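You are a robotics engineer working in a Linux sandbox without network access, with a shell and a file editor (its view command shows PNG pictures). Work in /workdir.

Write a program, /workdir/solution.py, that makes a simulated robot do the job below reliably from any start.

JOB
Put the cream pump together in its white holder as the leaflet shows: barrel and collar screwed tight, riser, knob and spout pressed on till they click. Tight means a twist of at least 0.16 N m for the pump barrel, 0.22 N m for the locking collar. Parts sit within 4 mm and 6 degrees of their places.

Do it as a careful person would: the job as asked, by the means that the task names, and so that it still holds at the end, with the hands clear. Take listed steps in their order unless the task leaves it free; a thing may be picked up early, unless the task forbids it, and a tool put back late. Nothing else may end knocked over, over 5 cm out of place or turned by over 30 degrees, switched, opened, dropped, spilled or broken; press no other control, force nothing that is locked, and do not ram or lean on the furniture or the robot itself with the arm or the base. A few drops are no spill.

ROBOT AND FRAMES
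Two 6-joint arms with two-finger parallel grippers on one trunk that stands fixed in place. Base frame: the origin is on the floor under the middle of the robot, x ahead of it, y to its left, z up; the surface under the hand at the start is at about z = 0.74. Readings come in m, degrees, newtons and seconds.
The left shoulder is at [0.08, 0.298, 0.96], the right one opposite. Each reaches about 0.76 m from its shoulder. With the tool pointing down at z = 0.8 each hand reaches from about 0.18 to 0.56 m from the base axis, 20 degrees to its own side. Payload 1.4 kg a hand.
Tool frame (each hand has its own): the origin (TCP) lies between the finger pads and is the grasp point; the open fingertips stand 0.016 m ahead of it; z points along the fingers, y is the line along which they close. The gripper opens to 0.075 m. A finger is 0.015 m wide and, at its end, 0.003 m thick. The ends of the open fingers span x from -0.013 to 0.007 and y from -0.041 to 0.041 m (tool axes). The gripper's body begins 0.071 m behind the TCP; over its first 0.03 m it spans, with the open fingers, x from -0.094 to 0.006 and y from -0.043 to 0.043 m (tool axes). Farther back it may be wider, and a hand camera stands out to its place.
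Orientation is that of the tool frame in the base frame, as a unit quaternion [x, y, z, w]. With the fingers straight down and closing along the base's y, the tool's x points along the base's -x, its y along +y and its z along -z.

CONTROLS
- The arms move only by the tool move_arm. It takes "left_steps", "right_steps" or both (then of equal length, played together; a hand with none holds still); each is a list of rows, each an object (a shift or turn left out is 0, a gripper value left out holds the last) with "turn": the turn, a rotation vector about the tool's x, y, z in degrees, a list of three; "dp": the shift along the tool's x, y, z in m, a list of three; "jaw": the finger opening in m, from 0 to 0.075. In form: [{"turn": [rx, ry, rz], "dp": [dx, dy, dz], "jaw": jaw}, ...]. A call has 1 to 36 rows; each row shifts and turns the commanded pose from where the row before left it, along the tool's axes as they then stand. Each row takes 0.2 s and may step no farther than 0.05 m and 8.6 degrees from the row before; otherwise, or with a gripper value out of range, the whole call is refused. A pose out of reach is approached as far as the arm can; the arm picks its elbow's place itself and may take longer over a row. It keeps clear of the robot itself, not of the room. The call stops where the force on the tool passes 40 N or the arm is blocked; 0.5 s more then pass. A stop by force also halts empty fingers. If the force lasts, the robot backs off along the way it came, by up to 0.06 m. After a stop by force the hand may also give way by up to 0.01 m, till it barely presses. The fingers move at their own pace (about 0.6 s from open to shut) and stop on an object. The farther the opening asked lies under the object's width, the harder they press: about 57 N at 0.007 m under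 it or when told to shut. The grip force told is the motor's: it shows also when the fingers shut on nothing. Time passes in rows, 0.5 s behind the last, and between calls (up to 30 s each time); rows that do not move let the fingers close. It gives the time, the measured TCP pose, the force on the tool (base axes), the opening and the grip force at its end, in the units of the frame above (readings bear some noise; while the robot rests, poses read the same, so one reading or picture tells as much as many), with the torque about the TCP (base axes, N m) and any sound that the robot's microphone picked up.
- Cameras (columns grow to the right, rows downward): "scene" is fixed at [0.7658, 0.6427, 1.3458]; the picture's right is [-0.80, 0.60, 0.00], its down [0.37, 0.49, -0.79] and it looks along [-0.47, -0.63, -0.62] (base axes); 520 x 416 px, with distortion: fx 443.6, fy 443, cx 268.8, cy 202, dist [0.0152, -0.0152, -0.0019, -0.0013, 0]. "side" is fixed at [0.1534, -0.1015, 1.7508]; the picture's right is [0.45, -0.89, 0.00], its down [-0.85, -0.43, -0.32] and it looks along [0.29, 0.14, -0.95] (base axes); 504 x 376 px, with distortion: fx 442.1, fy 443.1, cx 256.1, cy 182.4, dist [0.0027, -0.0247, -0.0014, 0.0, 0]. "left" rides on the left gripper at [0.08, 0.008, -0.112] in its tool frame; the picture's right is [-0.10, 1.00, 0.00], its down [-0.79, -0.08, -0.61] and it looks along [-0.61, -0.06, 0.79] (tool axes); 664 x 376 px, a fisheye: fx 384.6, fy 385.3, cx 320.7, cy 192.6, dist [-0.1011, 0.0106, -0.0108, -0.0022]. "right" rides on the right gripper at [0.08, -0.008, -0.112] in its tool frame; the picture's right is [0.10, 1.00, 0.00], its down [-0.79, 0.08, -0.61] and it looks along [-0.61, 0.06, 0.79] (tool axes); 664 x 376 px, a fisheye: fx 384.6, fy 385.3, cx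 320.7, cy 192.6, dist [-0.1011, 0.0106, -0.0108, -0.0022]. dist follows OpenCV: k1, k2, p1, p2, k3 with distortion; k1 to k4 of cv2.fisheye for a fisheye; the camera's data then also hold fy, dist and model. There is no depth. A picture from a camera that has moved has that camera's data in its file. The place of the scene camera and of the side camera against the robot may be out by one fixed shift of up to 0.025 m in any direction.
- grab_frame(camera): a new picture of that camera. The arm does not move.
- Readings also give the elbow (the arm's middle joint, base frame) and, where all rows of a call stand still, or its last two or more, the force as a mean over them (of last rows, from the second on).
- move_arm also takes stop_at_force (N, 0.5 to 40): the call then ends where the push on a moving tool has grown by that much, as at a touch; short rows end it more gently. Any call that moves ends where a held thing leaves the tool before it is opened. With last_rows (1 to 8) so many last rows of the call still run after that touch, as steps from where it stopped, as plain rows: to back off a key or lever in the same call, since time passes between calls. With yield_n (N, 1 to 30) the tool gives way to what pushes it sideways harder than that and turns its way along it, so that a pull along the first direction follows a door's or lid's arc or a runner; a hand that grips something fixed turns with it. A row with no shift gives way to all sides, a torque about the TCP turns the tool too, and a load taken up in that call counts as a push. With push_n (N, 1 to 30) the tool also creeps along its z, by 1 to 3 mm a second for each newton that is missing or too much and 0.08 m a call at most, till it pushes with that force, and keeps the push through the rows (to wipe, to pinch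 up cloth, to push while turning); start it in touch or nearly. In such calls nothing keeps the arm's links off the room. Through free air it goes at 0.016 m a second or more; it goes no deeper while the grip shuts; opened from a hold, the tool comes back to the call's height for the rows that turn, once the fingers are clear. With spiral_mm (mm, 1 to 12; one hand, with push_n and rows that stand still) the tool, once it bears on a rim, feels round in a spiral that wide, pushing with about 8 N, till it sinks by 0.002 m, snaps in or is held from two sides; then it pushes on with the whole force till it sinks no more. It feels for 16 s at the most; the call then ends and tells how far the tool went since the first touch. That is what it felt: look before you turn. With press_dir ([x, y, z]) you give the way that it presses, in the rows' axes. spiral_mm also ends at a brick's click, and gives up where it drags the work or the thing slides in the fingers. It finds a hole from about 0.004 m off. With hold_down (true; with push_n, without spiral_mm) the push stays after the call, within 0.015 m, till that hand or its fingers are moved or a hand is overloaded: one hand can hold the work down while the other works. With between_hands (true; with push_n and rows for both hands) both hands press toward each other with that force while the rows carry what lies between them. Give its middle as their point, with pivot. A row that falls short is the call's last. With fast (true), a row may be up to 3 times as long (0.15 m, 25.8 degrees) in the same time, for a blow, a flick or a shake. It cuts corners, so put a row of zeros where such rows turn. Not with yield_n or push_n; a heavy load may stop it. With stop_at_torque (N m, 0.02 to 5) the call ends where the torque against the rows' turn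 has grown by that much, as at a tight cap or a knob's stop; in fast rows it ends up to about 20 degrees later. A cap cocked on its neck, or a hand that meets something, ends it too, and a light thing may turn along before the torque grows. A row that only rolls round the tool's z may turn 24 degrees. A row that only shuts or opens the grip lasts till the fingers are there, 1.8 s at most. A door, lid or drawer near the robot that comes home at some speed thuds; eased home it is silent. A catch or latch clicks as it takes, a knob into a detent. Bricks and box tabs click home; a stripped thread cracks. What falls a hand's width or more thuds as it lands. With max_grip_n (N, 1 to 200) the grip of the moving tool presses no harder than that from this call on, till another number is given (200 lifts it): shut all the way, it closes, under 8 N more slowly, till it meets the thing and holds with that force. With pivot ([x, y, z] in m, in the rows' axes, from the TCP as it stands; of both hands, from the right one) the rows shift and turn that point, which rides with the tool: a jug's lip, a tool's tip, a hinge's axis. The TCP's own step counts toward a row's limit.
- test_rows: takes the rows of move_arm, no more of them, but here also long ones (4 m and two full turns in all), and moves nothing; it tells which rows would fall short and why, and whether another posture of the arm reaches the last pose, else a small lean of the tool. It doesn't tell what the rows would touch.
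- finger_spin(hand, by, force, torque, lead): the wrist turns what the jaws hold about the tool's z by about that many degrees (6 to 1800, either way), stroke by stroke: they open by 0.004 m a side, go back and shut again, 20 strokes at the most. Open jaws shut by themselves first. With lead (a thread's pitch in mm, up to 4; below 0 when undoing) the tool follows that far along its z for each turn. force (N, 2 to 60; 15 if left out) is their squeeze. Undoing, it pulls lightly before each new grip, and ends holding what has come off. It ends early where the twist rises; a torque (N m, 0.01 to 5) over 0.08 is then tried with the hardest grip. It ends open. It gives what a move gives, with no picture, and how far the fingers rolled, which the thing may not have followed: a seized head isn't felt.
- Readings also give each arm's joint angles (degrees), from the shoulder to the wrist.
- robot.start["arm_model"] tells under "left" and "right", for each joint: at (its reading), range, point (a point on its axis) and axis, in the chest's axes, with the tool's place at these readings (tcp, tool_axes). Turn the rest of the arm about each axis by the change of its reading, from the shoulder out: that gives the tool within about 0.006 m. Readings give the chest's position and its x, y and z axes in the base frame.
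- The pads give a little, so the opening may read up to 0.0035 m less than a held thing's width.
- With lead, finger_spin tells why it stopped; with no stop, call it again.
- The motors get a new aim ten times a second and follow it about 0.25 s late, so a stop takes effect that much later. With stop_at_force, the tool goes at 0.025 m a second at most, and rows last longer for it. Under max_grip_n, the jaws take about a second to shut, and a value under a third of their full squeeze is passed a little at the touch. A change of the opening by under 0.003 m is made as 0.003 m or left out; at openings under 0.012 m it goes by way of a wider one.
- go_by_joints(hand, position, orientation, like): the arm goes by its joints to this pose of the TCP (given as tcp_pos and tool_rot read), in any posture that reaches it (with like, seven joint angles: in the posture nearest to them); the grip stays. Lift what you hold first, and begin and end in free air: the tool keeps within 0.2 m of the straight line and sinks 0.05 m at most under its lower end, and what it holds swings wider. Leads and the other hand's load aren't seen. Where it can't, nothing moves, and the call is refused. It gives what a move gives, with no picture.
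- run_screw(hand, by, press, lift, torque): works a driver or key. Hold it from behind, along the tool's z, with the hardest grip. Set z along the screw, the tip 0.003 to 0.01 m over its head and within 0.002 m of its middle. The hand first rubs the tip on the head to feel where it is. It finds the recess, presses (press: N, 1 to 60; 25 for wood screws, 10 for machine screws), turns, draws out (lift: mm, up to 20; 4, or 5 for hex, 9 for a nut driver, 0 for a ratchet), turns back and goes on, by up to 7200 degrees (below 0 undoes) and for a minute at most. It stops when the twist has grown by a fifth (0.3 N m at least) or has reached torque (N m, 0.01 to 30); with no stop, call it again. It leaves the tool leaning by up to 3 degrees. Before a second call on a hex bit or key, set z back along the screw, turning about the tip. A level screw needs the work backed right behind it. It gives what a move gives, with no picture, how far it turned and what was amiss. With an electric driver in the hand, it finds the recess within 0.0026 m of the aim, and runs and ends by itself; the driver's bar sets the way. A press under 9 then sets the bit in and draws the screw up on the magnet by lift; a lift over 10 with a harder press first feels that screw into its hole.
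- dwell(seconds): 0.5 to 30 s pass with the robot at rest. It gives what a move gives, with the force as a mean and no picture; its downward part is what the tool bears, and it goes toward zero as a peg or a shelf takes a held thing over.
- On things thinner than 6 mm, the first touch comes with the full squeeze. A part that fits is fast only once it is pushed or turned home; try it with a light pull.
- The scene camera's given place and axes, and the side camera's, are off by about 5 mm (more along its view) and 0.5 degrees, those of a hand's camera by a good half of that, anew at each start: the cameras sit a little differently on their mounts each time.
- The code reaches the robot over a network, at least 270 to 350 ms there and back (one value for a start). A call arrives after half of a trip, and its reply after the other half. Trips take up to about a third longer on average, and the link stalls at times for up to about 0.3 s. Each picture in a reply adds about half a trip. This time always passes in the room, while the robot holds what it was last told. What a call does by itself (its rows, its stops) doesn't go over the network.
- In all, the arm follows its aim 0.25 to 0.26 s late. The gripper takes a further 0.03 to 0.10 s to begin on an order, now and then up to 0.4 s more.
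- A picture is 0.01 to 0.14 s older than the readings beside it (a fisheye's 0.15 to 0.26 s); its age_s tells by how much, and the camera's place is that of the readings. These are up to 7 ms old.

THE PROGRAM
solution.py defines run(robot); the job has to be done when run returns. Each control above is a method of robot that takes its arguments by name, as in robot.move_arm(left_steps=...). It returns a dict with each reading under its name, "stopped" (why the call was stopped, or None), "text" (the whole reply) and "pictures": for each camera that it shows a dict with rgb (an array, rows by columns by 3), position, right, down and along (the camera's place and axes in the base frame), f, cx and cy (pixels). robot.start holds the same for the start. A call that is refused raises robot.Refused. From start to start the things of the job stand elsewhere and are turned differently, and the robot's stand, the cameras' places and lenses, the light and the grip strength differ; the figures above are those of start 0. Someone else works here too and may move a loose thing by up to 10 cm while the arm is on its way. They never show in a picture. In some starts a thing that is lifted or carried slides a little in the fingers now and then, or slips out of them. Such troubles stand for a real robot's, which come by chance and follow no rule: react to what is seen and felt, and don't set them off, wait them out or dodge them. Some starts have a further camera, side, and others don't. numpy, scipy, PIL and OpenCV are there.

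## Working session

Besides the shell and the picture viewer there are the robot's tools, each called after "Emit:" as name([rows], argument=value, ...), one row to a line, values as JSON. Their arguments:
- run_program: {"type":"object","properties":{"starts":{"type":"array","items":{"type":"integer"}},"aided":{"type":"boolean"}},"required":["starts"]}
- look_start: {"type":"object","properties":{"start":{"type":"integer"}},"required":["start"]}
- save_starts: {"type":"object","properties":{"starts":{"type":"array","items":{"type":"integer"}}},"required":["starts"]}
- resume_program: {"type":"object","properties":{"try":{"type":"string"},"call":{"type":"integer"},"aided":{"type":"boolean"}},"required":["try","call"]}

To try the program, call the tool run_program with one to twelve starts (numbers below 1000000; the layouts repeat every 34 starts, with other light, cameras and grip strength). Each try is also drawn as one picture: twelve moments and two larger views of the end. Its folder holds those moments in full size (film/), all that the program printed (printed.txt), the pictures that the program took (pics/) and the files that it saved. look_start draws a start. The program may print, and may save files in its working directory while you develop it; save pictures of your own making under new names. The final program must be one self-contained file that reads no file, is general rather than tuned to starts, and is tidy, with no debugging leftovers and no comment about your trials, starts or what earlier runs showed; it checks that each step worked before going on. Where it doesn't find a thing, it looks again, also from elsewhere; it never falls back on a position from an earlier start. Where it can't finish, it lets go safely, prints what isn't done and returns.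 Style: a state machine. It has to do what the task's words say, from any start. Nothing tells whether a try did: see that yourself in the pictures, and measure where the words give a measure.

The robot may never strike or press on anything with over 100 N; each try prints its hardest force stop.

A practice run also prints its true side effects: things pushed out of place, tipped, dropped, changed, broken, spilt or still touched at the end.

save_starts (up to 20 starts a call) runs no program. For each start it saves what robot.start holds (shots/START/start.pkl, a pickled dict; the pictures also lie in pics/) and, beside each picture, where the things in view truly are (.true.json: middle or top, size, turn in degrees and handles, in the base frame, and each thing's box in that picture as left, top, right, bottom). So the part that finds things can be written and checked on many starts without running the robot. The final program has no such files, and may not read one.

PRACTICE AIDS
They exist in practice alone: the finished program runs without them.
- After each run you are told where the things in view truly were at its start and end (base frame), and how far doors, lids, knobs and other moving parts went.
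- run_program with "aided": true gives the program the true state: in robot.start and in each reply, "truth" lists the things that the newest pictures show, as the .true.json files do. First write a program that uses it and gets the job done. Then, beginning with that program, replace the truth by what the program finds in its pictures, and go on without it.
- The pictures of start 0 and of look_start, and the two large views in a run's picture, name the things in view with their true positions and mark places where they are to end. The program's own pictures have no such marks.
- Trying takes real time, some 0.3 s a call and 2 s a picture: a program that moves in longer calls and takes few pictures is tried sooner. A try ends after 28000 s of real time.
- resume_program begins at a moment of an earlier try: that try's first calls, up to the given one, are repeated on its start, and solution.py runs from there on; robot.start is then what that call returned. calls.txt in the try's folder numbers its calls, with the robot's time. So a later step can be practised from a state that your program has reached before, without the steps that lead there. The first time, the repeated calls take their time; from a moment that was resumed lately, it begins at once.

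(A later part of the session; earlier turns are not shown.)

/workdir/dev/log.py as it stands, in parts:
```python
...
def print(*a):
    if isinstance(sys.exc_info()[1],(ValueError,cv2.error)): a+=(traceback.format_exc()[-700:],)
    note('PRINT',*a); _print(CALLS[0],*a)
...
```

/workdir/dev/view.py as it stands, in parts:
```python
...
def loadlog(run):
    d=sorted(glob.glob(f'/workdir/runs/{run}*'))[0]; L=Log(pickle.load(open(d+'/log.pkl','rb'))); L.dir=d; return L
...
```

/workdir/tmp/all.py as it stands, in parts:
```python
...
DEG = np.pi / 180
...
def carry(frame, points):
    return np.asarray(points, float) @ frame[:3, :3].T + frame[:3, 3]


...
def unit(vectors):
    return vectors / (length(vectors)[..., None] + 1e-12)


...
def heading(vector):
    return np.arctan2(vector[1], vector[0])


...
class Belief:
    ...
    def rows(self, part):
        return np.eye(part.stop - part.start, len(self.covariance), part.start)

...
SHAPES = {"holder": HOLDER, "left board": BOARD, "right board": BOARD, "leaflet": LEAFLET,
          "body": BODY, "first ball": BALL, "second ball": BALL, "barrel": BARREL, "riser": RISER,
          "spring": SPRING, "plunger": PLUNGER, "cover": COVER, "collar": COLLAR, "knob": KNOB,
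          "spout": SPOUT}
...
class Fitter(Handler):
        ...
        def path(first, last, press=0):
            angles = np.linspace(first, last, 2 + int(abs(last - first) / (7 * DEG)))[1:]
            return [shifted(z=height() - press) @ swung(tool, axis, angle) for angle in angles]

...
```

Emit:
run_program(starts=[185,186,187,188,189,190,191,192,193,194])

```text
start 185: the program ran to its end; ended at 1339 s after 796 calls; force stops 0; side effects: none; picture: runs/063_start185/film.png
truly, at the start (base frame, m): valve body middle [0.252, 0.116, 0.76], turned 100.0 degrees; valve ball middle [0.5, 0.324, 0.747], turned 167.0 degrees; valve ball middle [0.418, 0.119, 0.755], turned -30.0 degrees; return spring middle [0.254, -0.021, 0.767], turned -141.0 degrees; pump plunger middle [0.526, 0.042, 0.777], turned -19.0 degrees; cover plate middle [0.272, -0.183, 0.751], turned -56.0 degrees; pump barrel middle [0.547, 0.242, 0.76], turned 103.0 degrees; riser tube middle [0.448, -0.3, 0.808], turned -90.0 degrees; locking collar middle [0.551, -0.229, 0.75], turned 104.0 degrees; pump knob middle [0.302, -0.336, 0.76], turned 88.0 degrees; pump spout middle [0.449, -0.375, 0.779], turned -90.0 degrees; drying board middle [0.398, 0.195, 0.752], turned -90.0 degrees; drying board middle [0.398, -0.3, 0.76], turned -90.0 degrees; leaflet middle [0.729, 0.038, 0.873], turned -98.0 degrees
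truly, at the end (base frame, m): valve body middle [0.439, -0.048, 0.768], turned -90.0 degrees; valve ball middle [0.438, -0.083, 0.763], turned 100.0 degrees; valve ball middle [0.439, -0.019, 0.769], turned 26.0 degrees; return spring middle [0.438, -0.019, 0.805], turned 141.0 degrees; pump plunger middle [0.439, -0.019, 0.87], turned -31.0 degrees; cover plate middle [0.439, -0.05, 0.851], turned -89.0 degrees; pump barrel middle [0.439, -0.019, 0.819], turned 164.0 degrees; riser tube middle [0.439, -0.083, 0.835], turned -78.0 degrees; locking collar middle [0.439, -0.019, 0.867], turned 124.0 degrees; pump knob middle [0.439, -0.019, 0.91], turned 52.0 degrees; pump spout middle [0.414, -0.083, 0.897], turned -90.0 degrees; green plug middle [0.25, 0.508, 0.747], turned -90.0 degrees; red plug middle [0.334, 0.508, 0.747], turned -90.0 degrees; blue plug middle [0.292, 0.578, 0.747], turned -90.0 degrees; drying board middle [0.398, -0.3, 0.76], turned -90.0 degrees; drying board middle [0.398, 0.195, 0.752], turned -90.0 degrees
83 The body is in place.
120 The first ball is in place.
158 The second ball is in place.
325 The barrel is in place.
372 The riser is in place.
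410 The spring is in place.
448 The plunger is in place.
503 The cover is in place.
684 The collar is in place.
743 The knob is in place.
794 The spout is in place.
796 The pump is together.

start 186: the program ran to its end; ended at 1416 s after 789 calls; force stops 0; side effects: none; picture: runs/063_start186/film.png
truly, at the start (base frame, m): valve body middle [0.262, 0.119, 0.768], turned 180.0 degrees; valve ball middle [0.242, -0.067, 0.747], turned -30.0 degrees; valve ball middle [0.479, 0.302, 0.747], turned -88.0 degrees; return spring middle [0.329, -0.197, 0.767], turned -90.0 degrees; pump plunger middle [0.306, -0.044, 0.777], turned 97.0 degrees; cover plate middle [0.41, -0.323, 0.754], turned 78.0 degrees; pump barrel middle [0.245, -0.185, 0.76], turned -131.0 degrees; riser tube middle [0.473, -0.38, 0.808], turned -102.0 degrees; locking collar middle [0.454, -0.144, 0.754], turned -156.0 degrees; pump knob middle [0.26, -0.341, 0.752], turned 45.0 degrees; pump spout middle [0.457, -0.454, 0.779], turned -102.0 degrees; drying board middle [0.334, 0.135, 0.752], turned -87.0 degrees; drying board middle [0.424, -0.369, 0.76], turned -102.0 degrees; leaflet middle [0.683, -0.108, 0.873], turned -90.0 degrees
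truly, at the end (base frame, m): valve body middle [0.388, -0.099, 0.768], turned -90.0 degrees; valve ball middle [0.389, -0.069, 0.769], turned -115.0 degrees; return spring middle [0.389, -0.069, 0.805], turned -34.0 degrees; pump plunger middle [0.389, -0.069, 0.87], turned 63.0 degrees; cover plate middle [0.388, -0.1, 0.851], turned -92.0 degrees; pump barrel middle [0.388, -0.07, 0.819], turned 167.0 degrees; riser tube middle [0.388, -0.134, 0.835], turned -49.0 degrees; locking collar middle [0.388, -0.07, 0.867], turned 166.0 degrees; pump knob middle [0.389, -0.069, 0.91], turned -22.0 degrees; pump spout middle [0.364, -0.134, 0.897], turned -89.0 degrees; red plug middle [0.284, 0.458, 0.747], turned -90.0 degrees; blue plug middle [0.242, 0.528, 0.747], turned -90.0 degrees; yellow plug middle [0.326, 0.528, 0.747], turned -90.0 degrees; drying board middle [0.424, -0.369, 0.76], turned -102.0 degrees; drying board middle [0.334, 0.135, 0.752], turned -87.0 degrees; yellow price ticket middle [0.35, -0.829, 0.77], turned -90.0 degrees
75 The body is in place.
102 The first ball is in place.
136 The second ball is in place.
312 The barrel is in place.
365 The riser is in place.
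417 The spring is in place.
458 The plunger is in place.
510 The cover is in place.
689 The collar is in place.
746 The knob is in place.
787 The spout is in place.
789 The pump is together.

start 187: the program ran to its end; ended at 1367 s after 808 calls; force stops 0; side effects: none; picture: runs/063_start187/film.png
truly, at the start (base frame, m): valve body middle [0.603, 0.257, 0.76], turned 129.0 degrees; valve ball middle [0.299, 0.068, 0.747], turned -159.0 degrees; valve ball middle [0.632, 0.009, 0.747], turned -29.0 degrees; return spring middle [0.337, 0.413, 0.767], turned -3.0 degrees; pump plunger middle [0.552, -0.097, 0.777], turned -85.0 degrees; cover plate middle [0.496, -0.412, 0.751], turned -15.0 degrees; pump barrel middle [0.353, -0.077, 0.76], turned -170.0 degrees; riser tube middle [0.448, -0.25, 0.808], turned -90.0 degrees; locking collar middle [0.576, -0.211, 0.75], turned -81.0 degrees; pump knob middle [0.257, -0.258, 0.752], turned -120.0 degrees; pump spout middle [0.449, -0.325, 0.779], turned -90.0 degrees; drying board middle [0.398, 0.245, 0.752], turned -90.0 degrees; yellow price ticket middle [0.4, -0.729, 0.77], turned -90.0 degrees; drying board middle [0.398, -0.25, 0.76], turned -90.0 degrees; green price ticket middle [0.4, -0.792, 0.77], turned -90.0 degrees; lane divider middle [0.498, -0.729, 0.769], turned -90.0 degrees
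truly, at the end (base frame, m): valve body middle [0.439, 0.002, 0.768], turned -90.0 degrees; valve ball middle [0.438, 0.03, 0.769], turned 19.0 degrees; valve ball middle [0.439, -0.034, 0.763], turned -74.0 degrees; return spring middle [0.438, 0.031, 0.805], turned 16.0 degrees; pump plunger middle [0.439, 0.031, 0.87], turned -69.0 degrees; cover plate middle [0.439, 0.0, 0.851], turned -91.0 degrees; pump barrel middle [0.439, 0.031, 0.819], turned 150.0 degrees; riser tube middle [0.439, -0.033, 0.835], turned -47.0 degrees; locking collar middle [0.439, 0.031, 0.867], turned -71.0 degrees; pump knob middle [0.439, 0.031, 0.91], turned -163.0 degrees; pump spout middle [0.414, -0.034, 0.897], turned -88.0 degrees; green plug middle [0.25, 0.558, 0.747], turned -90.0 degrees; red plug middle [0.334, 0.558, 0.747], turned -90.0 degrees; blue plug middle [0.292, 0.628, 0.747], turned -90.0 degrees; yellow plug middle [0.376, 0.628, 0.747], turned -90.0 degrees; yellow price ticket middle [0.4, -0.729, 0.77], turned -90.0 degrees
93 The body is in place.
120 The first ball is in place.
152 The second ball is in place.
306 The barrel is in place.
362 The riser is in place.
402 The spring is in place.
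439 The plunger is in place.
523 The cover is in place.
698 The collar is in place.
753 The knob is in place.
806 The spout is in place.
808 The pump is together.

start 188: the program ran to its end; ended at 1531 s after 964 calls; force stops 0; side effects: none; picture: runs/063_start188/film.png
truly, at the start (base frame, m): valve body middle [0.416, 0.374, 0.767], turned -15.0 degrees; valve ball middle [0.281, 0.341, 0.747], turned 70.0 degrees; valve ball middle [0.476, 0.137, 0.755], turned 61.0 degrees; return spring middle [0.269, 0.29, 0.752], turned -101.0 degrees; pump plunger middle [0.322, 0.083, 0.777], turned -27.0 degrees; cover plate middle [0.287, -0.046, 0.746], turned -117.0 degrees; pump barrel middle [0.562, 0.144, 0.76], turned 120.0 degrees; riser tube middle [0.448, -0.25, 0.808], turned -90.0 degrees; locking collar middle [0.604, -0.342, 0.75], turned 168.0 degrees; pump knob middle [0.367, -0.27, 0.76], turned -125.0 degrees; pump spout middle [0.449, -0.325, 0.779], turned -90.0 degrees; drying board middle [0.398, -0.25, 0.76], turned -90.0 degrees; drying board middle [0.398, 0.245, 0.752], turned -90.0 degrees; leaflet middle [0.735, 0.026, 0.873], turned -91.0 degrees
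truly, at the end (base frame, m): valve body middle [0.439, 0.001, 0.768], turned -90.0 degrees; valve ball middle [0.439, 0.03, 0.769], turned 58.0 degrees; valve ball middle [0.439, -0.033, 0.763], turned 103.0 degrees; return spring middle [0.438, 0.03, 0.805], turned -151.0 degrees; pump plunger middle [0.439, 0.03, 0.87], turned 17.0 degrees; cover plate middle [0.439, 0.0, 0.851], turned -92.0 degrees; pump barrel middle [0.438, 0.03, 0.819], turned 107.0 degrees; riser tube middle [0.439, -0.034, 0.835], turned -84.0 degrees; locking collar middle [0.438, 0.03, 0.867], turned 176.0 degrees; pump knob middle [0.439, 0.03, 0.91], turned -25.0 degrees; pump spout middle [0.414, -0.034, 0.897], turned -89.0 degrees; green plug middle [0.25, 0.558, 0.747], turned -90.0 degrees; red plug middle [0.334, 0.558, 0.747], turned -90.0 degrees; drying board middle [0.398, -0.25, 0.76], turned -90.0 degrees; yellow price ticket middle [0.4, -0.729, 0.77], turned -90.0 degrees; drying board middle [0.398, 0.245, 0.752], turned -90.0 degrees
92 The body is in place.
127 The first ball is in place.
153 The second ball is in place.
323 The barrel is in place.
378 The riser is in place.
480 The spring is in place.
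524 The plunger is in place.
656 The cover is in place.
860 The collar is in place.
918 The knob is in place.
962 The spout is in place.
964 The pump is together.

start 189: the program ran to its end; ended at 1430 s after 871 calls; force stops 0; side effects: none; picture: runs/063_start189/film.png
truly, at the start (base frame, m): valve body middle [0.337, 0.347, 0.767], turned 8.0 degrees; valve ball middle [0.56, 0.136, 0.747], turned 46.0 degrees; valve ball middle [0.451, 0.092, 0.747], turned -3.0 degrees; return spring middle [0.498, 0.414, 0.767], turned -136.0 degrees; pump plunger middle [0.633, 0.276, 0.777], turned 2.0 degrees; cover plate middle [0.605, 0.003, 0.746], turned 93.0 degrees; pump barrel middle [0.351, 0.242, 0.768], turned 52.0 degrees; riser tube middle [0.494, -0.236, 0.808], turned -91.0 degrees; locking collar middle [0.594, -0.228, 0.75], turned 158.0 degrees; pump knob middle [0.29, -0.33, 0.752], turned -69.0 degrees; pump spout middle [0.494, -0.311, 0.779], turned -91.0 degrees; drying board middle [0.448, 0.245, 0.752], turned -90.0 degrees; drying board middle [0.444, -0.235, 0.76], turned -91.0 degrees; yellow price ticket middle [0.45, -0.729, 0.77], turned -90.0 degrees; green price ticket middle [0.45, -0.792, 0.77], turned -90.0 degrees; lane divider middle [0.548, -0.729, 0.769], turned -90.0 degrees
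truly, at the end (base frame, m): valve body middle [0.488, 0.001, 0.768], turned -90.0 degrees; return spring middle [0.488, 0.03, 0.805], turned 163.0 degrees; pump plunger middle [0.489, 0.031, 0.87], turned -27.0 degrees; cover plate middle [0.487, 0.0, 0.851], turned -91.0 degrees; pump barrel middle [0.488, 0.03, 0.819], turned 166.0 degrees; riser tube middle [0.488, -0.034, 0.835], turned -73.0 degrees; locking collar middle [0.488, 0.03, 0.867], turned -172.0 degrees; pump knob middle [0.489, 0.031, 0.91], turned 39.0 degrees; pump spout middle [0.464, -0.034, 0.897], turned -89.0 degrees; green plug middle [0.3, 0.558, 0.747], turned -90.0 degrees; red plug middle [0.384, 0.558, 0.747], turned -90.0 degrees; blue plug middle [0.342, 0.628, 0.747], turned -90.0 degrees; yellow plug middle [0.426, 0.628, 0.747], turned -90.0 degrees; drying board middle [0.448, 0.245, 0.752], turned -90.0 degrees; yellow price ticket middle [0.45, -0.729, 0.77], turned -90.0 degrees; drying board middle [0.444, -0.236, 0.76], turned -91.0 degrees
97 The body is in place.
135 The first ball is in place.
170 The second ball is in place.
331 The barrel is in place.
390 The riser is in place.
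431 The spring is in place.
474 The plunger is in place.
538 The cover is in place.
750 The collar is in place.
808 The knob is in place.
869 The spout is in place.
871 The pump is together.

start 190: the program ran to its end; ended at 1474 s after 824 calls; force stops 0; side effects: none; picture: runs/063_start190/film.png
truly, at the start (base frame, m): valve body middle [0.562, 0.169, 0.76], turned -76.0 degrees; valve ball middle [0.285, 0.158, 0.755], turned -122.0 degrees; valve ball middle [0.321, 0.036, 0.755], turned -174.0 degrees; return spring middle [0.475, -0.011, 0.767], turned -73.0 degrees; pump plunger middle [0.469, 0.111, 0.777], turned -171.0 degrees; cover plate middle [0.359, -0.524, 0.751], turned 30.0 degrees; pump barrel middle [0.249, 0.211, 0.768], turned -21.0 degrees; riser tube middle [0.484, -0.393, 0.808], turned -88.0 degrees; locking collar middle [0.453, -0.18, 0.754], turned 89.0 degrees; pump knob middle [0.254, -0.279, 0.752], turned 136.0 degrees; pump spout middle [0.487, -0.468, 0.779], turned -88.0 degrees; drying board middle [0.33, 0.122, 0.752], turned -90.0 degrees; drying board middle [0.434, -0.394, 0.76], turned -88.0 degrees; red plug middle [0.284, 0.408, 0.747], turned -90.0 degrees; leaflet middle [0.668, -0.125, 0.873], turned -85.0 degrees; green plug middle [0.2, 0.408, 0.747], turned -90.0 degrees
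truly, at the end (base frame, m): valve body middle [0.388, -0.149, 0.768], turned -90.0 degrees; valve ball middle [0.389, -0.184, 0.763], turned 93.0 degrees; valve ball middle [0.388, -0.121, 0.769], turned -9.0 degrees; pump plunger middle [0.389, -0.12, 0.87], turned 172.0 degrees; cover plate middle [0.388, -0.151, 0.851], turned -92.0 degrees; pump barrel middle [0.388, -0.12, 0.819], turned 134.0 degrees; riser tube middle [0.388, -0.184, 0.835], turned -42.0 degrees; locking collar middle [0.388, -0.12, 0.867], turned 92.0 degrees; pump knob middle [0.389, -0.12, 0.91], turned -80.0 degrees; pump spout middle [0.364, -0.184, 0.897], turned -90.0 degrees; blue plug middle [0.242, 0.478, 0.747], turned -90.0 degrees; green plug middle [0.2, 0.408, 0.747], turned -90.0 degrees; red plug middle [0.284, 0.408, 0.747], turned -90.0 degrees; yellow plug middle [0.326, 0.478, 0.747], turned -90.0 degrees; drying board middle [0.433, -0.394, 0.76], turned -88.0 degrees
74 The body is in place.
108 The first ball is in place.
141 The second ball is in place.
324 The barrel is in place.
374 The riser is in place.
420 The spring is in place.
460 The plunger is in place.
520 The cover is in place.
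525 Setback: the collar has gone.
721 The collar is in place.
775 The knob is in place.
822 The spout is in place.
824 The pump is together.

start 191: the program ran to its end; ended at 1309 s after 798 calls; force stops 0; side effects: none; picture: runs/063_start191/film.png
truly, at the start (base frame, m): valve body middle [0.588, 0.112, 0.76], turned -25.0 degrees; valve ball middle [0.231, -0.037, 0.747], turned -35.0 degrees; valve ball middle [0.473, 0.064, 0.747], turned 178.0 degrees; return spring middle [0.308, -0.024, 0.752], turned -9.0 degrees; pump plunger middle [0.498, -0.002, 0.777], turned -65.0 degrees; cover plate middle [0.497, -0.499, 0.746], turned 81.0 degrees; pump barrel middle [0.413, 0.23, 0.768], turned -115.0 degrees; riser tube middle [0.398, -0.4, 0.808], turned -90.0 degrees; locking collar middle [0.253, -0.215, 0.75], turned -144.0 degrees; pump knob middle [0.22, -0.294, 0.752], turned 151.0 degrees; pump spout middle [0.399, -0.475, 0.779], turned -90.0 degrees; drying board middle [0.332, 0.129, 0.752], turned -98.0 degrees; drying board middle [0.348, -0.4, 0.76], turned -90.0 degrees; red plug middle [0.284, 0.408, 0.747], turned -90.0 degrees; leaflet middle [0.664, -0.196, 0.873], turned -98.0 degrees; green plug middle [0.2, 0.408, 0.747], turned -90.0 degrees
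truly, at the end (base frame, m): valve body middle [0.388, -0.149, 0.768], turned -91.0 degrees; pump plunger middle [0.389, -0.12, 0.87], turned -65.0 degrees; cover plate middle [0.388, -0.151, 0.851], turned -92.0 degrees; pump barrel middle [0.388, -0.12, 0.819], turned 62.0 degrees; riser tube middle [0.388, -0.184, 0.835], turned -62.0 degrees; locking collar middle [0.388, -0.12, 0.867], turned -93.0 degrees; pump knob middle [0.389, -0.12, 0.91], turned 76.0 degrees; pump spout middle [0.363, -0.184, 0.897], turned -90.0 degrees; blue plug middle [0.242, 0.478, 0.747], turned -90.0 degrees; green plug middle [0.2, 0.408, 0.747], turned -90.0 degrees; red plug middle [0.284, 0.408, 0.747], turned -90.0 degrees; yellow plug middle [0.326, 0.478, 0.747], turned -90.0 degrees; drying board middle [0.348, -0.4, 0.76], turned -90.0 degrees; drying board middle [0.332, 0.129, 0.752], turned -98.0 degrees
82 The body is in place.
109 The first ball is in place.
137 The second ball is in place.
302 The barrel is in place.
353 The riser is in place.
402 The spring is in place.
451 The plunger is in place.
504 The cover is in place.
683 The collar is in place.
743 The knob is in place.
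796 The spout is in place.
798 The pump is together.

start 192: the program ran to its end; ended at 1418 s after 826 calls; force stops 0; side effects: none; picture: runs/063_start192/film.png
truly, at the start (base frame, m): valve body middle [0.622, 0.433, 0.76], turned -37.0 degrees; valve ball middle [0.451, 0.302, 0.755], turned 5.0 degrees; valve ball middle [0.544, 0.338, 0.755], turned 125.0 degrees; return spring middle [0.312, 0.105, 0.767], turned 136.0 degrees; pump plunger middle [0.364, 0.359, 0.785], turned -28.0 degrees; cover plate middle [0.368, -0.002, 0.746], turned 44.0 degrees; pump barrel middle [0.626, 0.047, 0.761], turned -28.0 degrees; riser tube middle [0.498, -0.2, 0.808], turned -90.0 degrees; locking collar middle [0.385, 0.118, 0.75], turned -30.0 degrees; pump knob middle [0.65, -0.336, 0.752], turned -17.0 degrees; pump spout middle [0.499, -0.275, 0.779], turned -90.0 degrees; drying board middle [0.448, 0.295, 0.752], turned -90.0 degrees; drying board middle [0.448, -0.2, 0.76], turned -90.0 degrees; yellow price ticket middle [0.45, -0.679, 0.77], turned -90.0 degrees; lane divider middle [0.548, -0.679, 0.769], turned -90.0 degrees; green price ticket middle [0.45, -0.742, 0.77], turned -90.0 degrees
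truly, at the end (base frame, m): valve body middle [0.489, 0.052, 0.768], turned -90.0 degrees; valve ball middle [0.489, 0.081, 0.769], turned 91.0 degrees; valve ball middle [0.489, 0.017, 0.763], turned 14.0 degrees; return spring middle [0.488, 0.08, 0.805], turned -163.0 degrees; pump plunger middle [0.489, 0.081, 0.87], turned -138.0 degrees; cover plate middle [0.488, 0.051, 0.851], turned -90.0 degrees; pump barrel middle [0.488, 0.081, 0.819], turned 111.0 degrees; riser tube middle [0.489, 0.017, 0.835], turned -102.0 degrees; locking collar middle [0.488, 0.081, 0.867], turned 9.0 degrees; pump knob middle [0.489, 0.081, 0.91], turned 26.0 degrees; pump spout middle [0.464, 0.016, 0.897], turned -89.0 degrees; green plug middle [0.3, 0.608, 0.747], turned -90.0 degrees; red plug middle [0.384, 0.608, 0.747], turned -90.0 degrees; blue plug middle [0.342, 0.678, 0.747], turned -90.0 degrees; yellow price ticket middle [0.45, -0.679, 0.77], turned -90.0 degrees; drying board middle [0.448, 0.295, 0.752], turned -90.0 degrees
74 The body is in place.
101 The first ball is in place.
101 Setback: no way to bring the second ball.
170 The second ball is in place.
343 The barrel is in place.
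414 The riser is in place.
456 The spring is in place.
498 The plunger is in place.
551 The cover is in place.
717 The collar is in place.
776 The knob is in place.
824 The spout is in place.
826 The pump is together.

start 193: the program ran to its end; ended at 1309 s after 802 calls; force stops 0; side effects: none; picture: runs/063_start193/film.png
truly, at the start (base frame, m): valve body middle [0.405, 0.242, 0.768], turned -35.0 degrees; valve ball middle [0.581, 0.291, 0.755], turned -106.0 degrees; valve ball middle [0.566, 0.232, 0.755], turned -88.0 degrees; return spring middle [0.525, 0.023, 0.767], turned -15.0 degrees; pump plunger middle [0.297, 0.153, 0.777], turned 149.0 degrees; cover plate middle [0.266, -0.396, 0.751], turned -117.0 degrees; pump barrel middle [0.472, 0.064, 0.76], turned -53.0 degrees; riser tube middle [0.446, -0.306, 0.808], turned -92.0 degrees; locking collar middle [0.38, -0.127, 0.755], turned -169.0 degrees; pump knob middle [0.553, -0.149, 0.752], turned -91.0 degrees; pump spout middle [0.445, -0.381, 0.779], turned -92.0 degrees; green plug middle [0.25, 0.508, 0.747], turned -90.0 degrees; red plug middle [0.334, 0.508, 0.747], turned -90.0 degrees; blue plug middle [0.292, 0.578, 0.747], turned -90.0 degrees; yellow plug middle [0.376, 0.578, 0.747], turned -90.0 degrees; drying board middle [0.396, -0.304, 0.76], turned -92.0 degrees
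truly, at the end (base frame, m): valve body middle [0.438, -0.049, 0.768], turned -90.0 degrees; return spring middle [0.438, -0.021, 0.805], turned -21.0 degrees; pump plunger middle [0.439, -0.02, 0.87], turned 120.0 degrees; cover plate middle [0.438, -0.051, 0.851], turned -90.0 degrees; pump barrel middle [0.438, -0.02, 0.819], turned -60.0 degrees; riser tube middle [0.438, -0.084, 0.835], turned -78.0 degrees; locking collar middle [0.438, -0.02, 0.867], turned -166.0 degrees; pump knob middle [0.439, -0.02, 0.91], turned -76.0 degrees; pump spout middle [0.414, -0.084, 0.897], turned -91.0 degrees; green plug middle [0.25, 0.508, 0.747], turned -90.0 degrees; red plug middle [0.334, 0.508, 0.747], turned -90.0 degrees; blue plug middle [0.292, 0.578, 0.747], turned -90.0 degrees; yellow plug middle [0.376, 0.578, 0.747], turned -90.0 degrees; drying board middle [0.396, -0.304, 0.76], turned -92.0 degrees; yellow price ticket middle [0.4, -0.779, 0.77], turned -90.0 degrees; drying board middle [0.489, 0.244, 0.752], turned -94.0 degrees
78 The body is in place.
123 The first ball is in place.
154 The second ball is in place.
323 The barrel is in place.
375 The riser is in place.
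419 The spring is in place.
467 The plunger is in place.
525 The cover is in place.
684 The collar is in place.
737 The knob is in place.
800 The spout is in place.
802 The pump is together.

start 194: the program ran to its end; ended at 2265 s after 1367 calls; force stops 0; side effects: none; picture: runs/063_start194/film.png
truly, at the start (base frame, m): valve body middle [0.317, 0.395, 0.766], turned 112.0 degrees; valve ball middle [0.367, 0.197, 0.755], turned 85.0 degrees; valve ball middle [0.296, 0.282, 0.755], turned -93.0 degrees; return spring middle [0.508, 0.393, 0.752], turned -46.0 degrees; pump plunger middle [0.408, 0.084, 0.76], turned -20.0 degrees; cover plate middle [0.301, -0.417, 0.746], turned -27.0 degrees; pump barrel middle [0.431, 0.217, 0.768], turned 63.0 degrees; riser tube middle [0.338, -0.216, 0.808], turned -93.0 degrees; locking collar middle [0.236, 0.014, 0.75], turned -30.0 degrees; pump knob middle [0.45, -0.157, 0.752], turned -61.0 degrees; pump spout middle [0.334, -0.291, 0.779], turned -93.0 degrees; drying board middle [0.378, 0.251, 0.752], turned -92.0 degrees; drying board middle [0.288, -0.214, 0.76], turned -93.0 degrees; red plug middle [0.284, 0.558, 0.747], turned -90.0 degrees; green plug middle [0.2, 0.558, 0.747], turned -90.0 degrees; yellow plug middle [0.326, 0.628, 0.747], turned -90.0 degrees
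truly, at the end (base frame, m): valve body middle [0.388, 0.001, 0.768], turned -90.0 degrees; valve ball middle [0.389, 0.03, 0.769], turned -43.0 degrees; valve ball middle [0.389, -0.035, 0.763], turned -19.0 degrees; return spring middle [0.389, 0.031, 0.805], turned 154.0 degrees; pump plunger middle [0.388, 0.03, 0.87], turned 0.0 degrees; cover plate middle [0.388, -0.001, 0.851], turned -91.0 degrees; pump barrel middle [0.388, 0.03, 0.819], turned 172.0 degrees; riser tube middle [0.388, -0.034, 0.835], turned -78.0 degrees; locking collar middle [0.388, 0.03, 0.867], turned -42.0 degrees; pump knob middle [0.388, 0.03, 0.91], turned -18.0 degrees; pump spout middle [0.364, -0.034, 0.897], turned -89.0 degrees; green plug middle [0.2, 0.558, 0.747], turned -90.0 degrees; red plug middle [0.284, 0.558, 0.747], turned -90.0 degrees; blue plug middle [0.242, 0.628, 0.747], turned -90.0 degrees; yellow plug middle [0.326, 0.628, 0.747], turned -90.0 degrees; yellow price ticket middle [0.35, -0.729, 0.77], turned -90.0 degrees
104 The body is in place.
131 The first ball is in place.
160 The second ball is in place.
340 The barrel is in place.
390 The riser is in place.
601 Setback: the spring does not go in.
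729 The spring is in place.
959 The plunger is in place.
1082 The cover is in place.
1260 The collar is in place.
1322 The knob is in place.
1365 The spout is in place.
1367 The pump is together.
```

```bash
cd /workdir; rm -rf tmp/src_063; cp -r src tmp/src_063; n(){ awk -v a=$2 -v b=$3 '$1>=a && $1<=b' runs/063_start$1/notes.txt | grep -v "^[0-9]*      " | cut -c1-165; echo; }; n 190 520 570 | head -14; grep "ball \[" runs/063_start192/notes.txt | cut -c1-150 | head -14; n 194 390 730 | grep -v "look\|watch" | head -70
```

```text
520     look l body 0.53/31 cover 0.55/69 [ 1.  10.5 -0.2 -1.1  0.2 94.2]
520   < measure True [ 1.  10.5 -0.2 -1.1  0.2 -0.8] strain [-0.2 -0.1  0.2] F [ 1. -1. -2.] gap 66.7
520 == advance cover t=910 cpu=135 mem=298
520 PRINT The cover is in place.
520 == plan collar t=910 cpu=135 mem=298
520   plan collar [ 454. -179.  752.] t4 y106 | right cost 5.7 at [ 0.  0. 14.] tilt 12>10 ('to', array([ 406., -352.,  748.]), np.float64(1.0))
520 == fetch collar t=910 cpu=137 mem=298
523     look r collar 0.52/41 collar [ 454. -178.  752.] t4 y106
525     look r collar 0.07/71 collar [ 455. -178.  752.] t4 y106
525 PRINT Setback: the collar has gone.
525 == recover collar t=928 cpu=138 mem=298
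526 == survey collar t=931 cpu=138 mem=298
564 == plan collar t=1034 cpu=154 mem=312
564   plan collar [ 487. -216.  750.] t0 y160 | right cost 2.1 at [ 0.  0. 14.] tilt 10>10 seat
44      first ball [454. 302. 755.] t0 y0
44      second ball [788. 170. 747.] t0 y0
74   plan first ball [454. 302. 755.] t0 y0 | left cost 1.4 at [0. 0. 7.] tilt 0>0 seat
79     look l first ball 0.55/14 first ball [454. 302. 755.] t0 y-0
81     look l first ball 0.59/14 first ball [454. 302. 755.] t0 y-0
140      first ball [490.  79. 769.] t0 y-90
140      second ball [548. 338. 755.] t0 y0
140   plan second ball [548. 338. 755.] t0 y0 | left cost 2.1 at [0. 0. 7.] tilt 20>20 seat
144     look l second ball 0.55/11 second ball [547. 337. 754.] t0 y0
146     look l second ball 0.66/9 second ball [549. 338. 755.] t0 y-0
390   < measure True [-0.2  0.3 -0.  -0.1  0.2  0.5] strain [0.2 0.  0.1] F [-2. -1. -2.] gap 31.6
390 == advance riser t=711 cpu=152 mem=291
390 PRINT The riser is in place.
390 == plan spring t=711 cpu=152 mem=291
390   plan spring [509. 394. 752.] t90 y-46 | left cost 2.8 at [ 0.  0. 45.] tilt 40>50 seat
390 == fetch spring t=711 cpu=153 mem=294
400   < grip strain [1.2 0.1 0.5] F [-4. -0.  3.] gap 22.4 off [-0.4  0.   0.2  0.  -0.5  0.7]
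402 == insert spring t=733 cpu=154 mem=294
404 == enter spring t=741 cpu=155 mem=294
422   < align None [-0.1  0.3  0.  -0.4  0.  99.4] strain [ 0.  -0.1  0.2] F [0. 0. 1.] gap 22.4
422   < offer None [-0.1  0.3  0.  -0.4  0.  99.4] strain [ 0.  -0.1  0.2] F [0. 0. 1.] gap 22.4
424   > peck [-1.6 -0.5  0.   0.8 -2.2 91.7] strain [0.6 1.  4.7] F [-3.  5.  5.] gap 22.4
442   < align None [-0.4 -0.2 -0.   0.3 -0.5 94.7] strain [ 0.   0.1 -0. ] F [ 0. -1.  0.] gap 22.4
466   < peck False [-1.4 -0.1 -0.   0.6  2.  92.3] strain [-0.6  3.1  5.5] F [-2. -2.  6.] gap 22.4
466   < lower False [-1.4 -0.1 -0.   0.6  2.  92.3] strain [-0.6  3.1  5.5] F [-2. -2.  6.] gap 22.4
488   < align None [ 0.2  0.1  0.  -0.1 -0.1 98.8] strain [ 0.1  0.  -0.1] F [-1.  7.  1.] gap 22.4
488   < offer None [ 0.2  0.1  0.  -0.1 -0.1 98.8] strain [ 0.1  0.  -0.1] F [-1.  7.  1.] gap 22.4
491   > peck [-1.1 -0.3  0.  -0.1 -0.8 88.7] strain [-0.  -0.3  5.1] F [0. 0. 4.] gap 22.4
512   < align None [ 0.1 -0.  -0.  -0.   0.1 93. ] strain [ 0. -0.  0.] F [-1.  1. -2.] gap 22.4
536   < peck False [-1.4  0.  -0.   0.1 -2.9 86.9] strain [ 1.1 -2.8  4.8] F [-1.  0.  5.] gap 22.4
536   < lower False [-1.4  0.  -0.   0.1 -2.9 86.9] strain [ 1.1 -2.8  4.8] F [-1.  0.  5.] gap 22.4
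550   < align None [ 0.3 -0.3  0.  -0.   1.  98.8] strain [-0.2 -0.3 -0. ] F [-1.  4. -0.] gap 22.4
550   < offer None [ 0.3 -0.3  0.  -0.   1.  98.8] strain [-0.2 -0.3 -0. ] F [-1.  4. -0.] gap 22.4
553   > peck [-0.6 -0.6  0.   0.7 -1.2 88. ] strain [0.8 1.  5.2] F [-1. -0.  4.] gap 22.4
574   < align None [-0.2 -0.1  0.   0.2 -0.3 92.4] strain [0.  0.1 0. ] F [ 1. -4.  1.] gap 22.4
598   < peck False [-1.1  0.5  0.  -2.9 -2.3 87.4] strain [1.7 0.7 4.5] F [ 1. -2.  4.] gap 22.4
598   < lower False [-1.1  0.5  0.  -2.9 -2.3 87.4] strain [1.7 0.7 4.5] F [ 1. -2.  4.] gap 22.4
601 PRINT Setback: the spring does not go in.
601 == recover spring t=1035 cpu=168 mem=294
617 == survey spring t=1064 cpu=169 mem=294
656 == plan spring t=1175 cpu=183 mem=307
656   plan spring [515. 397. 752.] t90 y125 | left cost 6.1 at [ 0.  0. 45.] tilt 10>10 ('to', array([338., 324., 760.]), np.float64(0.0))
656 == fetch spring t=1175 cpu=194 mem=352
666   < grip strain [-0.  -0.3  0.1] F [6. 2. 1.] gap 22.9 off [ 0.2 -0.   0.  -0.  -0.3 -0. ]
668 == shift spring t=1212 cpu=195 mem=352
681 == plan spring t=1234 cpu=196 mem=352
681   plan spring [332. 294. 759.] t89 y-1 | left cost 2.9 at [ 0.  0. 45.] tilt 29>60 seat
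681 == fetch spring t=1234 cpu=198 mem=352
689   < grip strain [ 0.6  0.3 -0.2] F [ 0. -0. -0.] gap 22.5 off [ 0.1  0.  -0.3 -0.   0.1  0.1]
691 == insert spring t=1247 cpu=198 mem=352
693 == enter spring t=1253 cpu=199 mem=352
713   < align None [ 0.2  0.  -0.   0.2  0.8 98.4] strain [ 0.   0.2 -0.2] F [-0. -0. -2.] gap 22.4
713   < offer None [ 0.2  0.  -0.   0.2  0.8 98.4] strain [ 0.   0.2 -0.2] F [-0. -0. -2.] gap 22.4
723   < lower True [ 0.1 -0.3  0.   1.9 -0.1 64.6] strain [1.2 0.1 2.6] F [-2.  0.  2.] gap 22.4
723 == fasten spring t=1290 cpu=201 mem=352
723 == check spring t=1290 cpu=201 mem=352
729   < measure True [0. 0. 0. 0. 0. 0.] strain [-0.3  0.5  1.3] F [ 0. -1.  2.] gap 74.7
729 == advance spring t=1307 cpu=203 mem=352
729 PRINT The spring is in place.
729 == plan plunger t=1307 cpu=203 mem=352
729   plan plunger [282.  81. 751.] t97 y-0 | right cost 3.8 at [ 0.  0. 53.] tilt 37>60 seat
729 == fetch plunger t=1307 cpu=204 mem=352
```

```bash
cd /workdir/dev && n(){ awk -v a=$2 -v b=$3 '$1>=a && $1<=b' ../runs/063_start$1/notes.txt | grep -v "^[0-9]*      " | cut -c1-150; echo; }; n 194 400 442 | grep look; n 194 729 960 | grep -v "look\|watch"; python view.py 063_start194 419,420,420p,439,440,440p,710,711 spring 0.12
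```

```text
402     look l spring 0.59/30 [-97.4  98.3 -45.4 -33.7   0.3  37.7]
404     look l spring 0.79/18 [-95.2  97.5 -48.2 -37.6   1.3  37. ]
405     look l barrel 0.43/29 spring 0.76/17 [   2.8   -3.4 -149.2    1.8   -5.   115.5]
407     look r barrel 0.66/58 spring 0.75/14 [   2.    -0.  -149.3    1.4   -3.4  121.5]
409     look l barrel 0.52/39 spring 0.88/19 [   1.5   -1.8 -149.6    2.2   -2.3  107.5]
410     look r barrel 0.66/49 spring 0.58/14 [   0.8    1.3 -149.6    1.3   -0.2  110.4]
414     look l barrel 0.54/36 spring 0.68/22 [   0.4   -2.2 -149.8    0.1   -2.   105.1]
415     look r barrel 0.62/49 spring 0.68/14 [   0.2   -1.6 -149.9   -0.2   -1.5  105.2]
419     look l barrel 0.54/35 spring 0.61/20 [   1.5   -4.6 -149.3    1.3   -3.5  109.1]
420     look r barrel 0.68/51 spring 0.61/14 [   0.6    0.1 -149.3   -1.4    0.7  110.6]
426     look l barrel 0.51/37 spring 0.86/15 [  -0.9    0.4 -149.9    1.9   -1.5  103.5]
427     look r barrel 0.60/49 spring 0.61/15 [  -1.2    1.  -149.9    1.6   -1.   104.5]
431     look l barrel 0.48/32 spring 0.71/23 [   1.    -1.2 -149.9    0.7   -1.6  104.9]
432     look r barrel 0.63/49 spring 0.60/14 [   0.9   -0.8 -149.9    0.5   -1.3  105.1]
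434     look l barrel 0.48/33 spring 0.68/23 [   1.1   -1.2 -149.9    0.6   -1.2  104.4]
435     look r barrel 0.63/49 spring 0.66/14 [   1.    -0.8 -149.9    0.5   -0.9  104.6]
439     look l barrel 0.48/32 spring 0.57/23 [  -0.4    0.  -149.6   -0.8   -0.8  104.4]
440     look r barrel 0.66/49 spring 0.72/14 [  -0.5    0.2 -149.6   -1.    -0.6  104.5]
729   < measure True [0. 0. 0. 0. 0. 0.] strain [-0.3  0.5  1.3] F [ 0. -1.  2.] gap 74.7
729 == advance spring t=1307 cpu=203 mem=352
729 PRINT The spring is in place.
729 == plan plunger t=1307 cpu=203 mem=352
729   plan plunger [282.  81. 751.] t97 y-0 | right cost 3.8 at [ 0.  0. 53.] tilt 37>60 seat
729 == fetch plunger t=1307 cpu=204 mem=352
738   < grip strain [ 0.1  0.7 -0. ] F [2. 1. 3.] gap 12.7 off [-0.4 -0.  -0.   0.  -0.1  0.9]
740 == insert plunger t=1330 cpu=206 mem=352
742 == enter plunger t=1338 cpu=207 mem=352
758   < align None [-0.   0.2 -0.   0.1 -0.4 44.7] strain [0.2 0.  0.2] F [ 1.  2. -3.] gap 12.3
758   < offer None [-0.   0.2 -0.   0.1 -0.4 44.7] strain [0.2 0.  0.2] F [ 1.  2. -3.] gap 12.3
762   > peck [-0.5 -0.1  0.  -0.6 -1.8 35. ] strain [ 0.9 -1.2  5.8] F [-2. -3.  4.] gap 12.3
779   < align None [-0.1 -0.1  0.   0.5 -0.1 41.7] strain [0.  0.2 0.1] F [ 0.  1. -0.] gap 12.3
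803   < peck False [-0.6 -0.7 -0.  -0.8 -0.7 35.2] strain [-2.5  0.8  5.4] F [-2.  1.  4.] gap 12.7
803   < lower False [-0.6 -0.7 -0.  -0.8 -0.7 35.2] strain [-2.5  0.8  5.4] F [-2.  1.  4.] gap 12.7
827   < align None [-0.2 -0.1 -0.   0.2 -0.4 45.1] strain [ 0.1 -0.   0.4] F [ 0.  0. -0.] gap 12.7
827   < offer None [-0.2 -0.1 -0.   0.2 -0.4 45.1] strain [ 0.1 -0.   0.4] F [ 0.  0. -0.] gap 12.7
830   > peck [-0.7 -0.4  0.  -0.2 -1.5 34.5] strain [ 0.5 -1.   4.2] F [-1. -1.  3.] gap 12.7
846   < align None [ 0.3 -0.  -0.   0.3  0.1 39.2] strain [ 0.1  0.1 -0.1] F [ 1. -1. -1.] gap 12.7
870   < peck True [-0.6 -0.4  0.  -2.4 -1.2 32.1] strain [-0.8  1.2  2.6] F [-1. -0.  1.] gap 12.7
876   > peck [-0.6 -0.4 -0.  -2.7 -1.9 16.4] strain [-0.1  0.8  4.2] F [-2. -0.  2.] gap 12.7
897   < align None [ 0.4 -0.  -0.  -0.7 -0.2 19.8] strain [ 0.2 -0.3 -0.3] F [ 0.  4. -2.] gap 12.7
921   < peck False [ 0.  -0.8 -0.  -0.2  0.5 15.4] strain [-0.1  5.4  5.3] F [-2. -3.  3.] gap 12.7
921   < lower False [ 0.  -0.8 -0.  -0.2  0.5 15.4] strain [-0.1  5.4  5.3] F [-2. -3.  3.] gap 12.7
944   < align None [-0.2  0.1 -0.   0.   0.4 44.5] strain [-0.2  0.1  0.1] F [1. 3. 0.] gap 12.7
944   < offer None [-0.2  0.1 -0.   0.   0.4 44.5] strain [-0.2  0.1  0.1] F [1. 3. 0.] gap 12.7
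955   < lower True [-0.3  0.  -0.  -0.6 -0.8 -0.4] strain [ 0.5 -0.7  2.6] F [-1.  0.  3.] gap 12.6
955 == fasten plunger t=1640 cpu=222 mem=352
955 == check plunger t=1640 cpu=222 mem=352
959   < measure True [ 0.2  0.  -0.   0.1  0.7  0.7] strain [ 0.1 -0.3 -0.5] F [ 0.  1. -4.] gap 23.7
959 == advance plunger t=1644 cpu=222 mem=352
959 PRINT The plunger is in place.
959 == plan cover t=1644 cpu=222 mem=352
959   plan cover [ 297. -423.  746.] t0 y-27 | right cost 5.8 at [3. 0. 8.] tilt 0>0 ('to', array([ 490., -313.,  740.]), np.float64(1.0))
959 == fetch cover t=1644 cpu=224 mem=352
```

View /workdir/tmp/a.png

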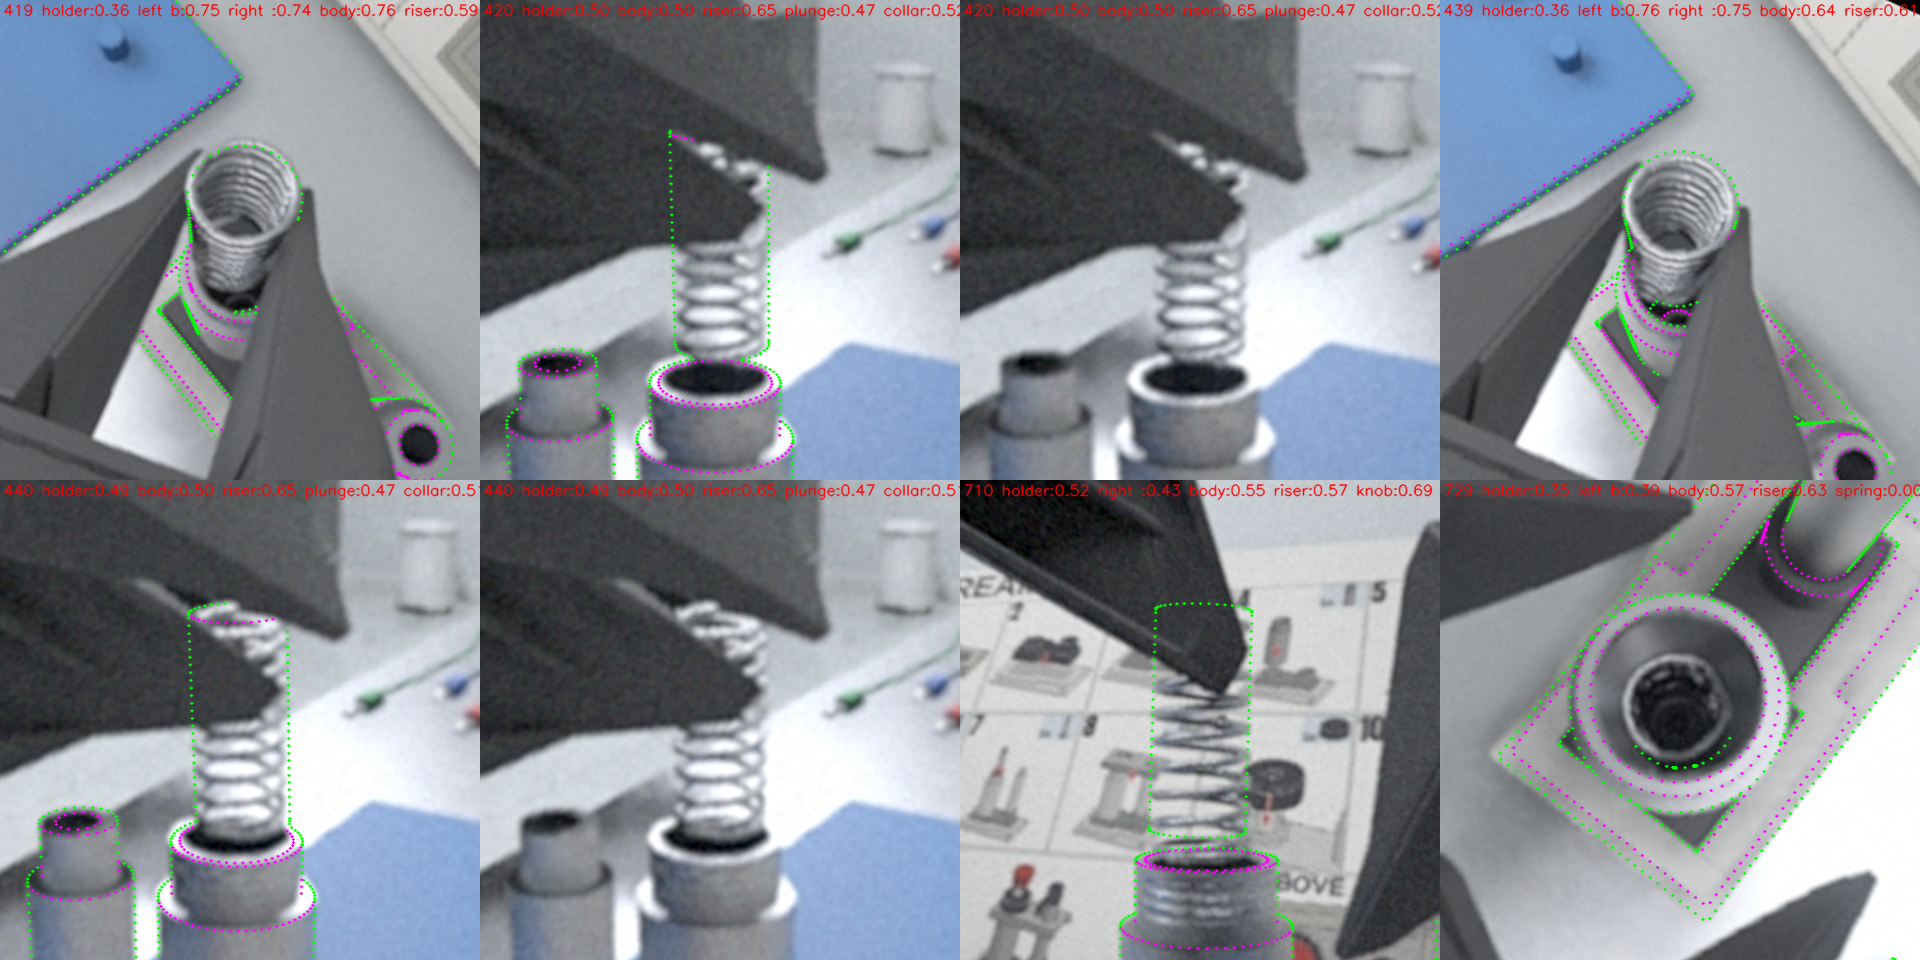

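```bash
cd /workdir/dev && grep -n "def crosswise" -A14 ../src/*.py | cut -d- -f3- ; grep -n "def viewpoints" -A42 ../src/*.py | cut -d- -f3-; cat > e6.py <<'EOF'
"e6.py RUNS: for each enter with pecks: azimuth/elevation of own and partner's view"
from view import *
import re
for d in sorted(sum((glob.glob('/workdir/runs/'+a+'*') for a in sys.argv[1:]),[])):
    if not os.path.exists(d+'/log.pkl'): continue
    L=loadlog(os.path.basename(d)); N=[e for e in L if e[0]=='note']; part=None; rows=[]
    for i,e in enumerate(N):
        if e[2].startswith('== enter'): part=e[2].split()[2]; rows=[]
        if '< offer' in e[2] and 'ball' not in part and part not in('first','second'):
            looks=[x for x in N[:i] if 'look' in x[2]][-2:]; s=''
            for x in looks:
                f=[f for f in L if f[0]=='fit' and f[1]==x[1] and f[3]==part]
                if f: v=f[-1][8][:3,3]-carry(f[-1][8]@f[-1][5],SHAPES[part].centre); s+=' %s az%4.0f el%3.0f'%(f[-1][2][0],heading(v)/DEG,np.arcsin(unit(v)[2])/DEG)
            rows.append(s)
        if '< lower' in e[2] and rows:
            rows[-1]+=' '+e[2].split()[2]
            if e[2].split()[2]=='True' and len(rows)>1 or len(rows)==3: print(os.path.basename(d),part,' |'.join(rows))
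EOF
python e6.py 051 052 055 059 062 063
```

```text
../src/55_grasp.py:120:def crosswise(eye, points, slope=0.45):
    """A preference for looking down at these points across another eye's line of sight."""
    theirs = unit((points.mean(0) - eye) * (1, 1, 0))
    return lambda views: 1.5 * ((views @ theirs) / length(views[:, :2])) ** 2 + 4 * (views[:, 2] + slope) ** 2


def viewpoints(world, hand, points, preference, but=(), gap=OPEN):
    """Postures from which a hand's camera sees these points, the best first. `preference` gives
    the cost of looking along each of several directions."""
    centre, reaches = points.mean(0), (0.16, 0.19, 0.23, 0.3)
    cameras, views = (np.concatenate([array] * len(reaches)) for array in camera_rosette())
    distances = np.repeat(reaches, len(views) // len(reaches))
    cameras[:, :3, 3] = centre - views * distances[:, None]
    postures = hand.kinematics.solve(cameras @ inverse(hand.camera.local))
    leeway = hand.leeway(postures)
../src/55_grasp.py:126:def viewpoints(world, hand, points, preference, but=(), gap=OPEN):
    """Postures from which a hand's camera sees these points, the best first. `preference` gives
    the cost of looking along each of several directions."""
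    centre, reaches = points.mean(0), (0.16, 0.19, 0.23, 0.3)
    cameras, views = (np.concatenate([array] * len(reaches)) for array in camera_rosette())
    distances = np.repeat(reaches, len(views) // len(reaches))
    cameras[:, :3, 3] = centre - views * distances[:, None]
    postures = hand.kinematics.solve(cameras @ inverse(hand.camera.local))
    leeway = hand.leeway(postures)
    cameras, views, distances, postures, leeway = (array[leeway > 4 * DEG] for array in
                                                   (cameras, views, distances, postures, leeway))
    local = (points - cameras[:, None, :3, 3]) @ cameras[:, :3, :3]
    own = [(shape, inverse(hand.camera.pose()) @ place) for shape, place in hand.pieces(gap=gap)[1:4]]
    hidden = ~hand.lens.shows(hand.lens.project(local), 20) | hidden_by(own, np.zeros(3), local)
    cost = (preference(views) + distances / 0.1 + np.exp(-leeway / (8 * DEG))
            + 0.15 * abs(postures - hand.posture()).max(1)
            + 6 * np.exp(-hand.spacing(postures, world.other(hand)) / 0.02))
    order, chosen = np.argsort(cost + 4 * hidden.mean(1)), {}
    other, terrain = world.other(hand).pieces(), world.terrain()
    other_arm, screens = Terrain(other), other + world.pieces(but)
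    for group in np.array_split(order, 1 + len(order) // 1000):
        if len(chosen) < 60:
            group = group[other_arm.room(hand, postures[group], gap) > 18 * MM]
            for index in group[terrain.room(hand, postures[group], gap) > 8 * MM]:
                eye = cameras[index, :3, 3]
                if tuple(eye) not in chosen and len(chosen) < 60:
                    unseen = hidden[index] | hidden_by(screens, eye, points)
                    chosen[tuple(eye)] = cost[index] + 4 * unseen.mean(), index
    return [postures[index] for _, index in sorted(chosen.values())]

Traceback (most recent call last):
  File "/workdir/dev/e6.py", line 9, in <module>
    if '< offer' in e[2] and 'ball' not in part and part not in('first','second'):
                             ^^^^^^^^^^^^^^^^^^
TypeError: argument of type 'NoneType' is not iterable
```

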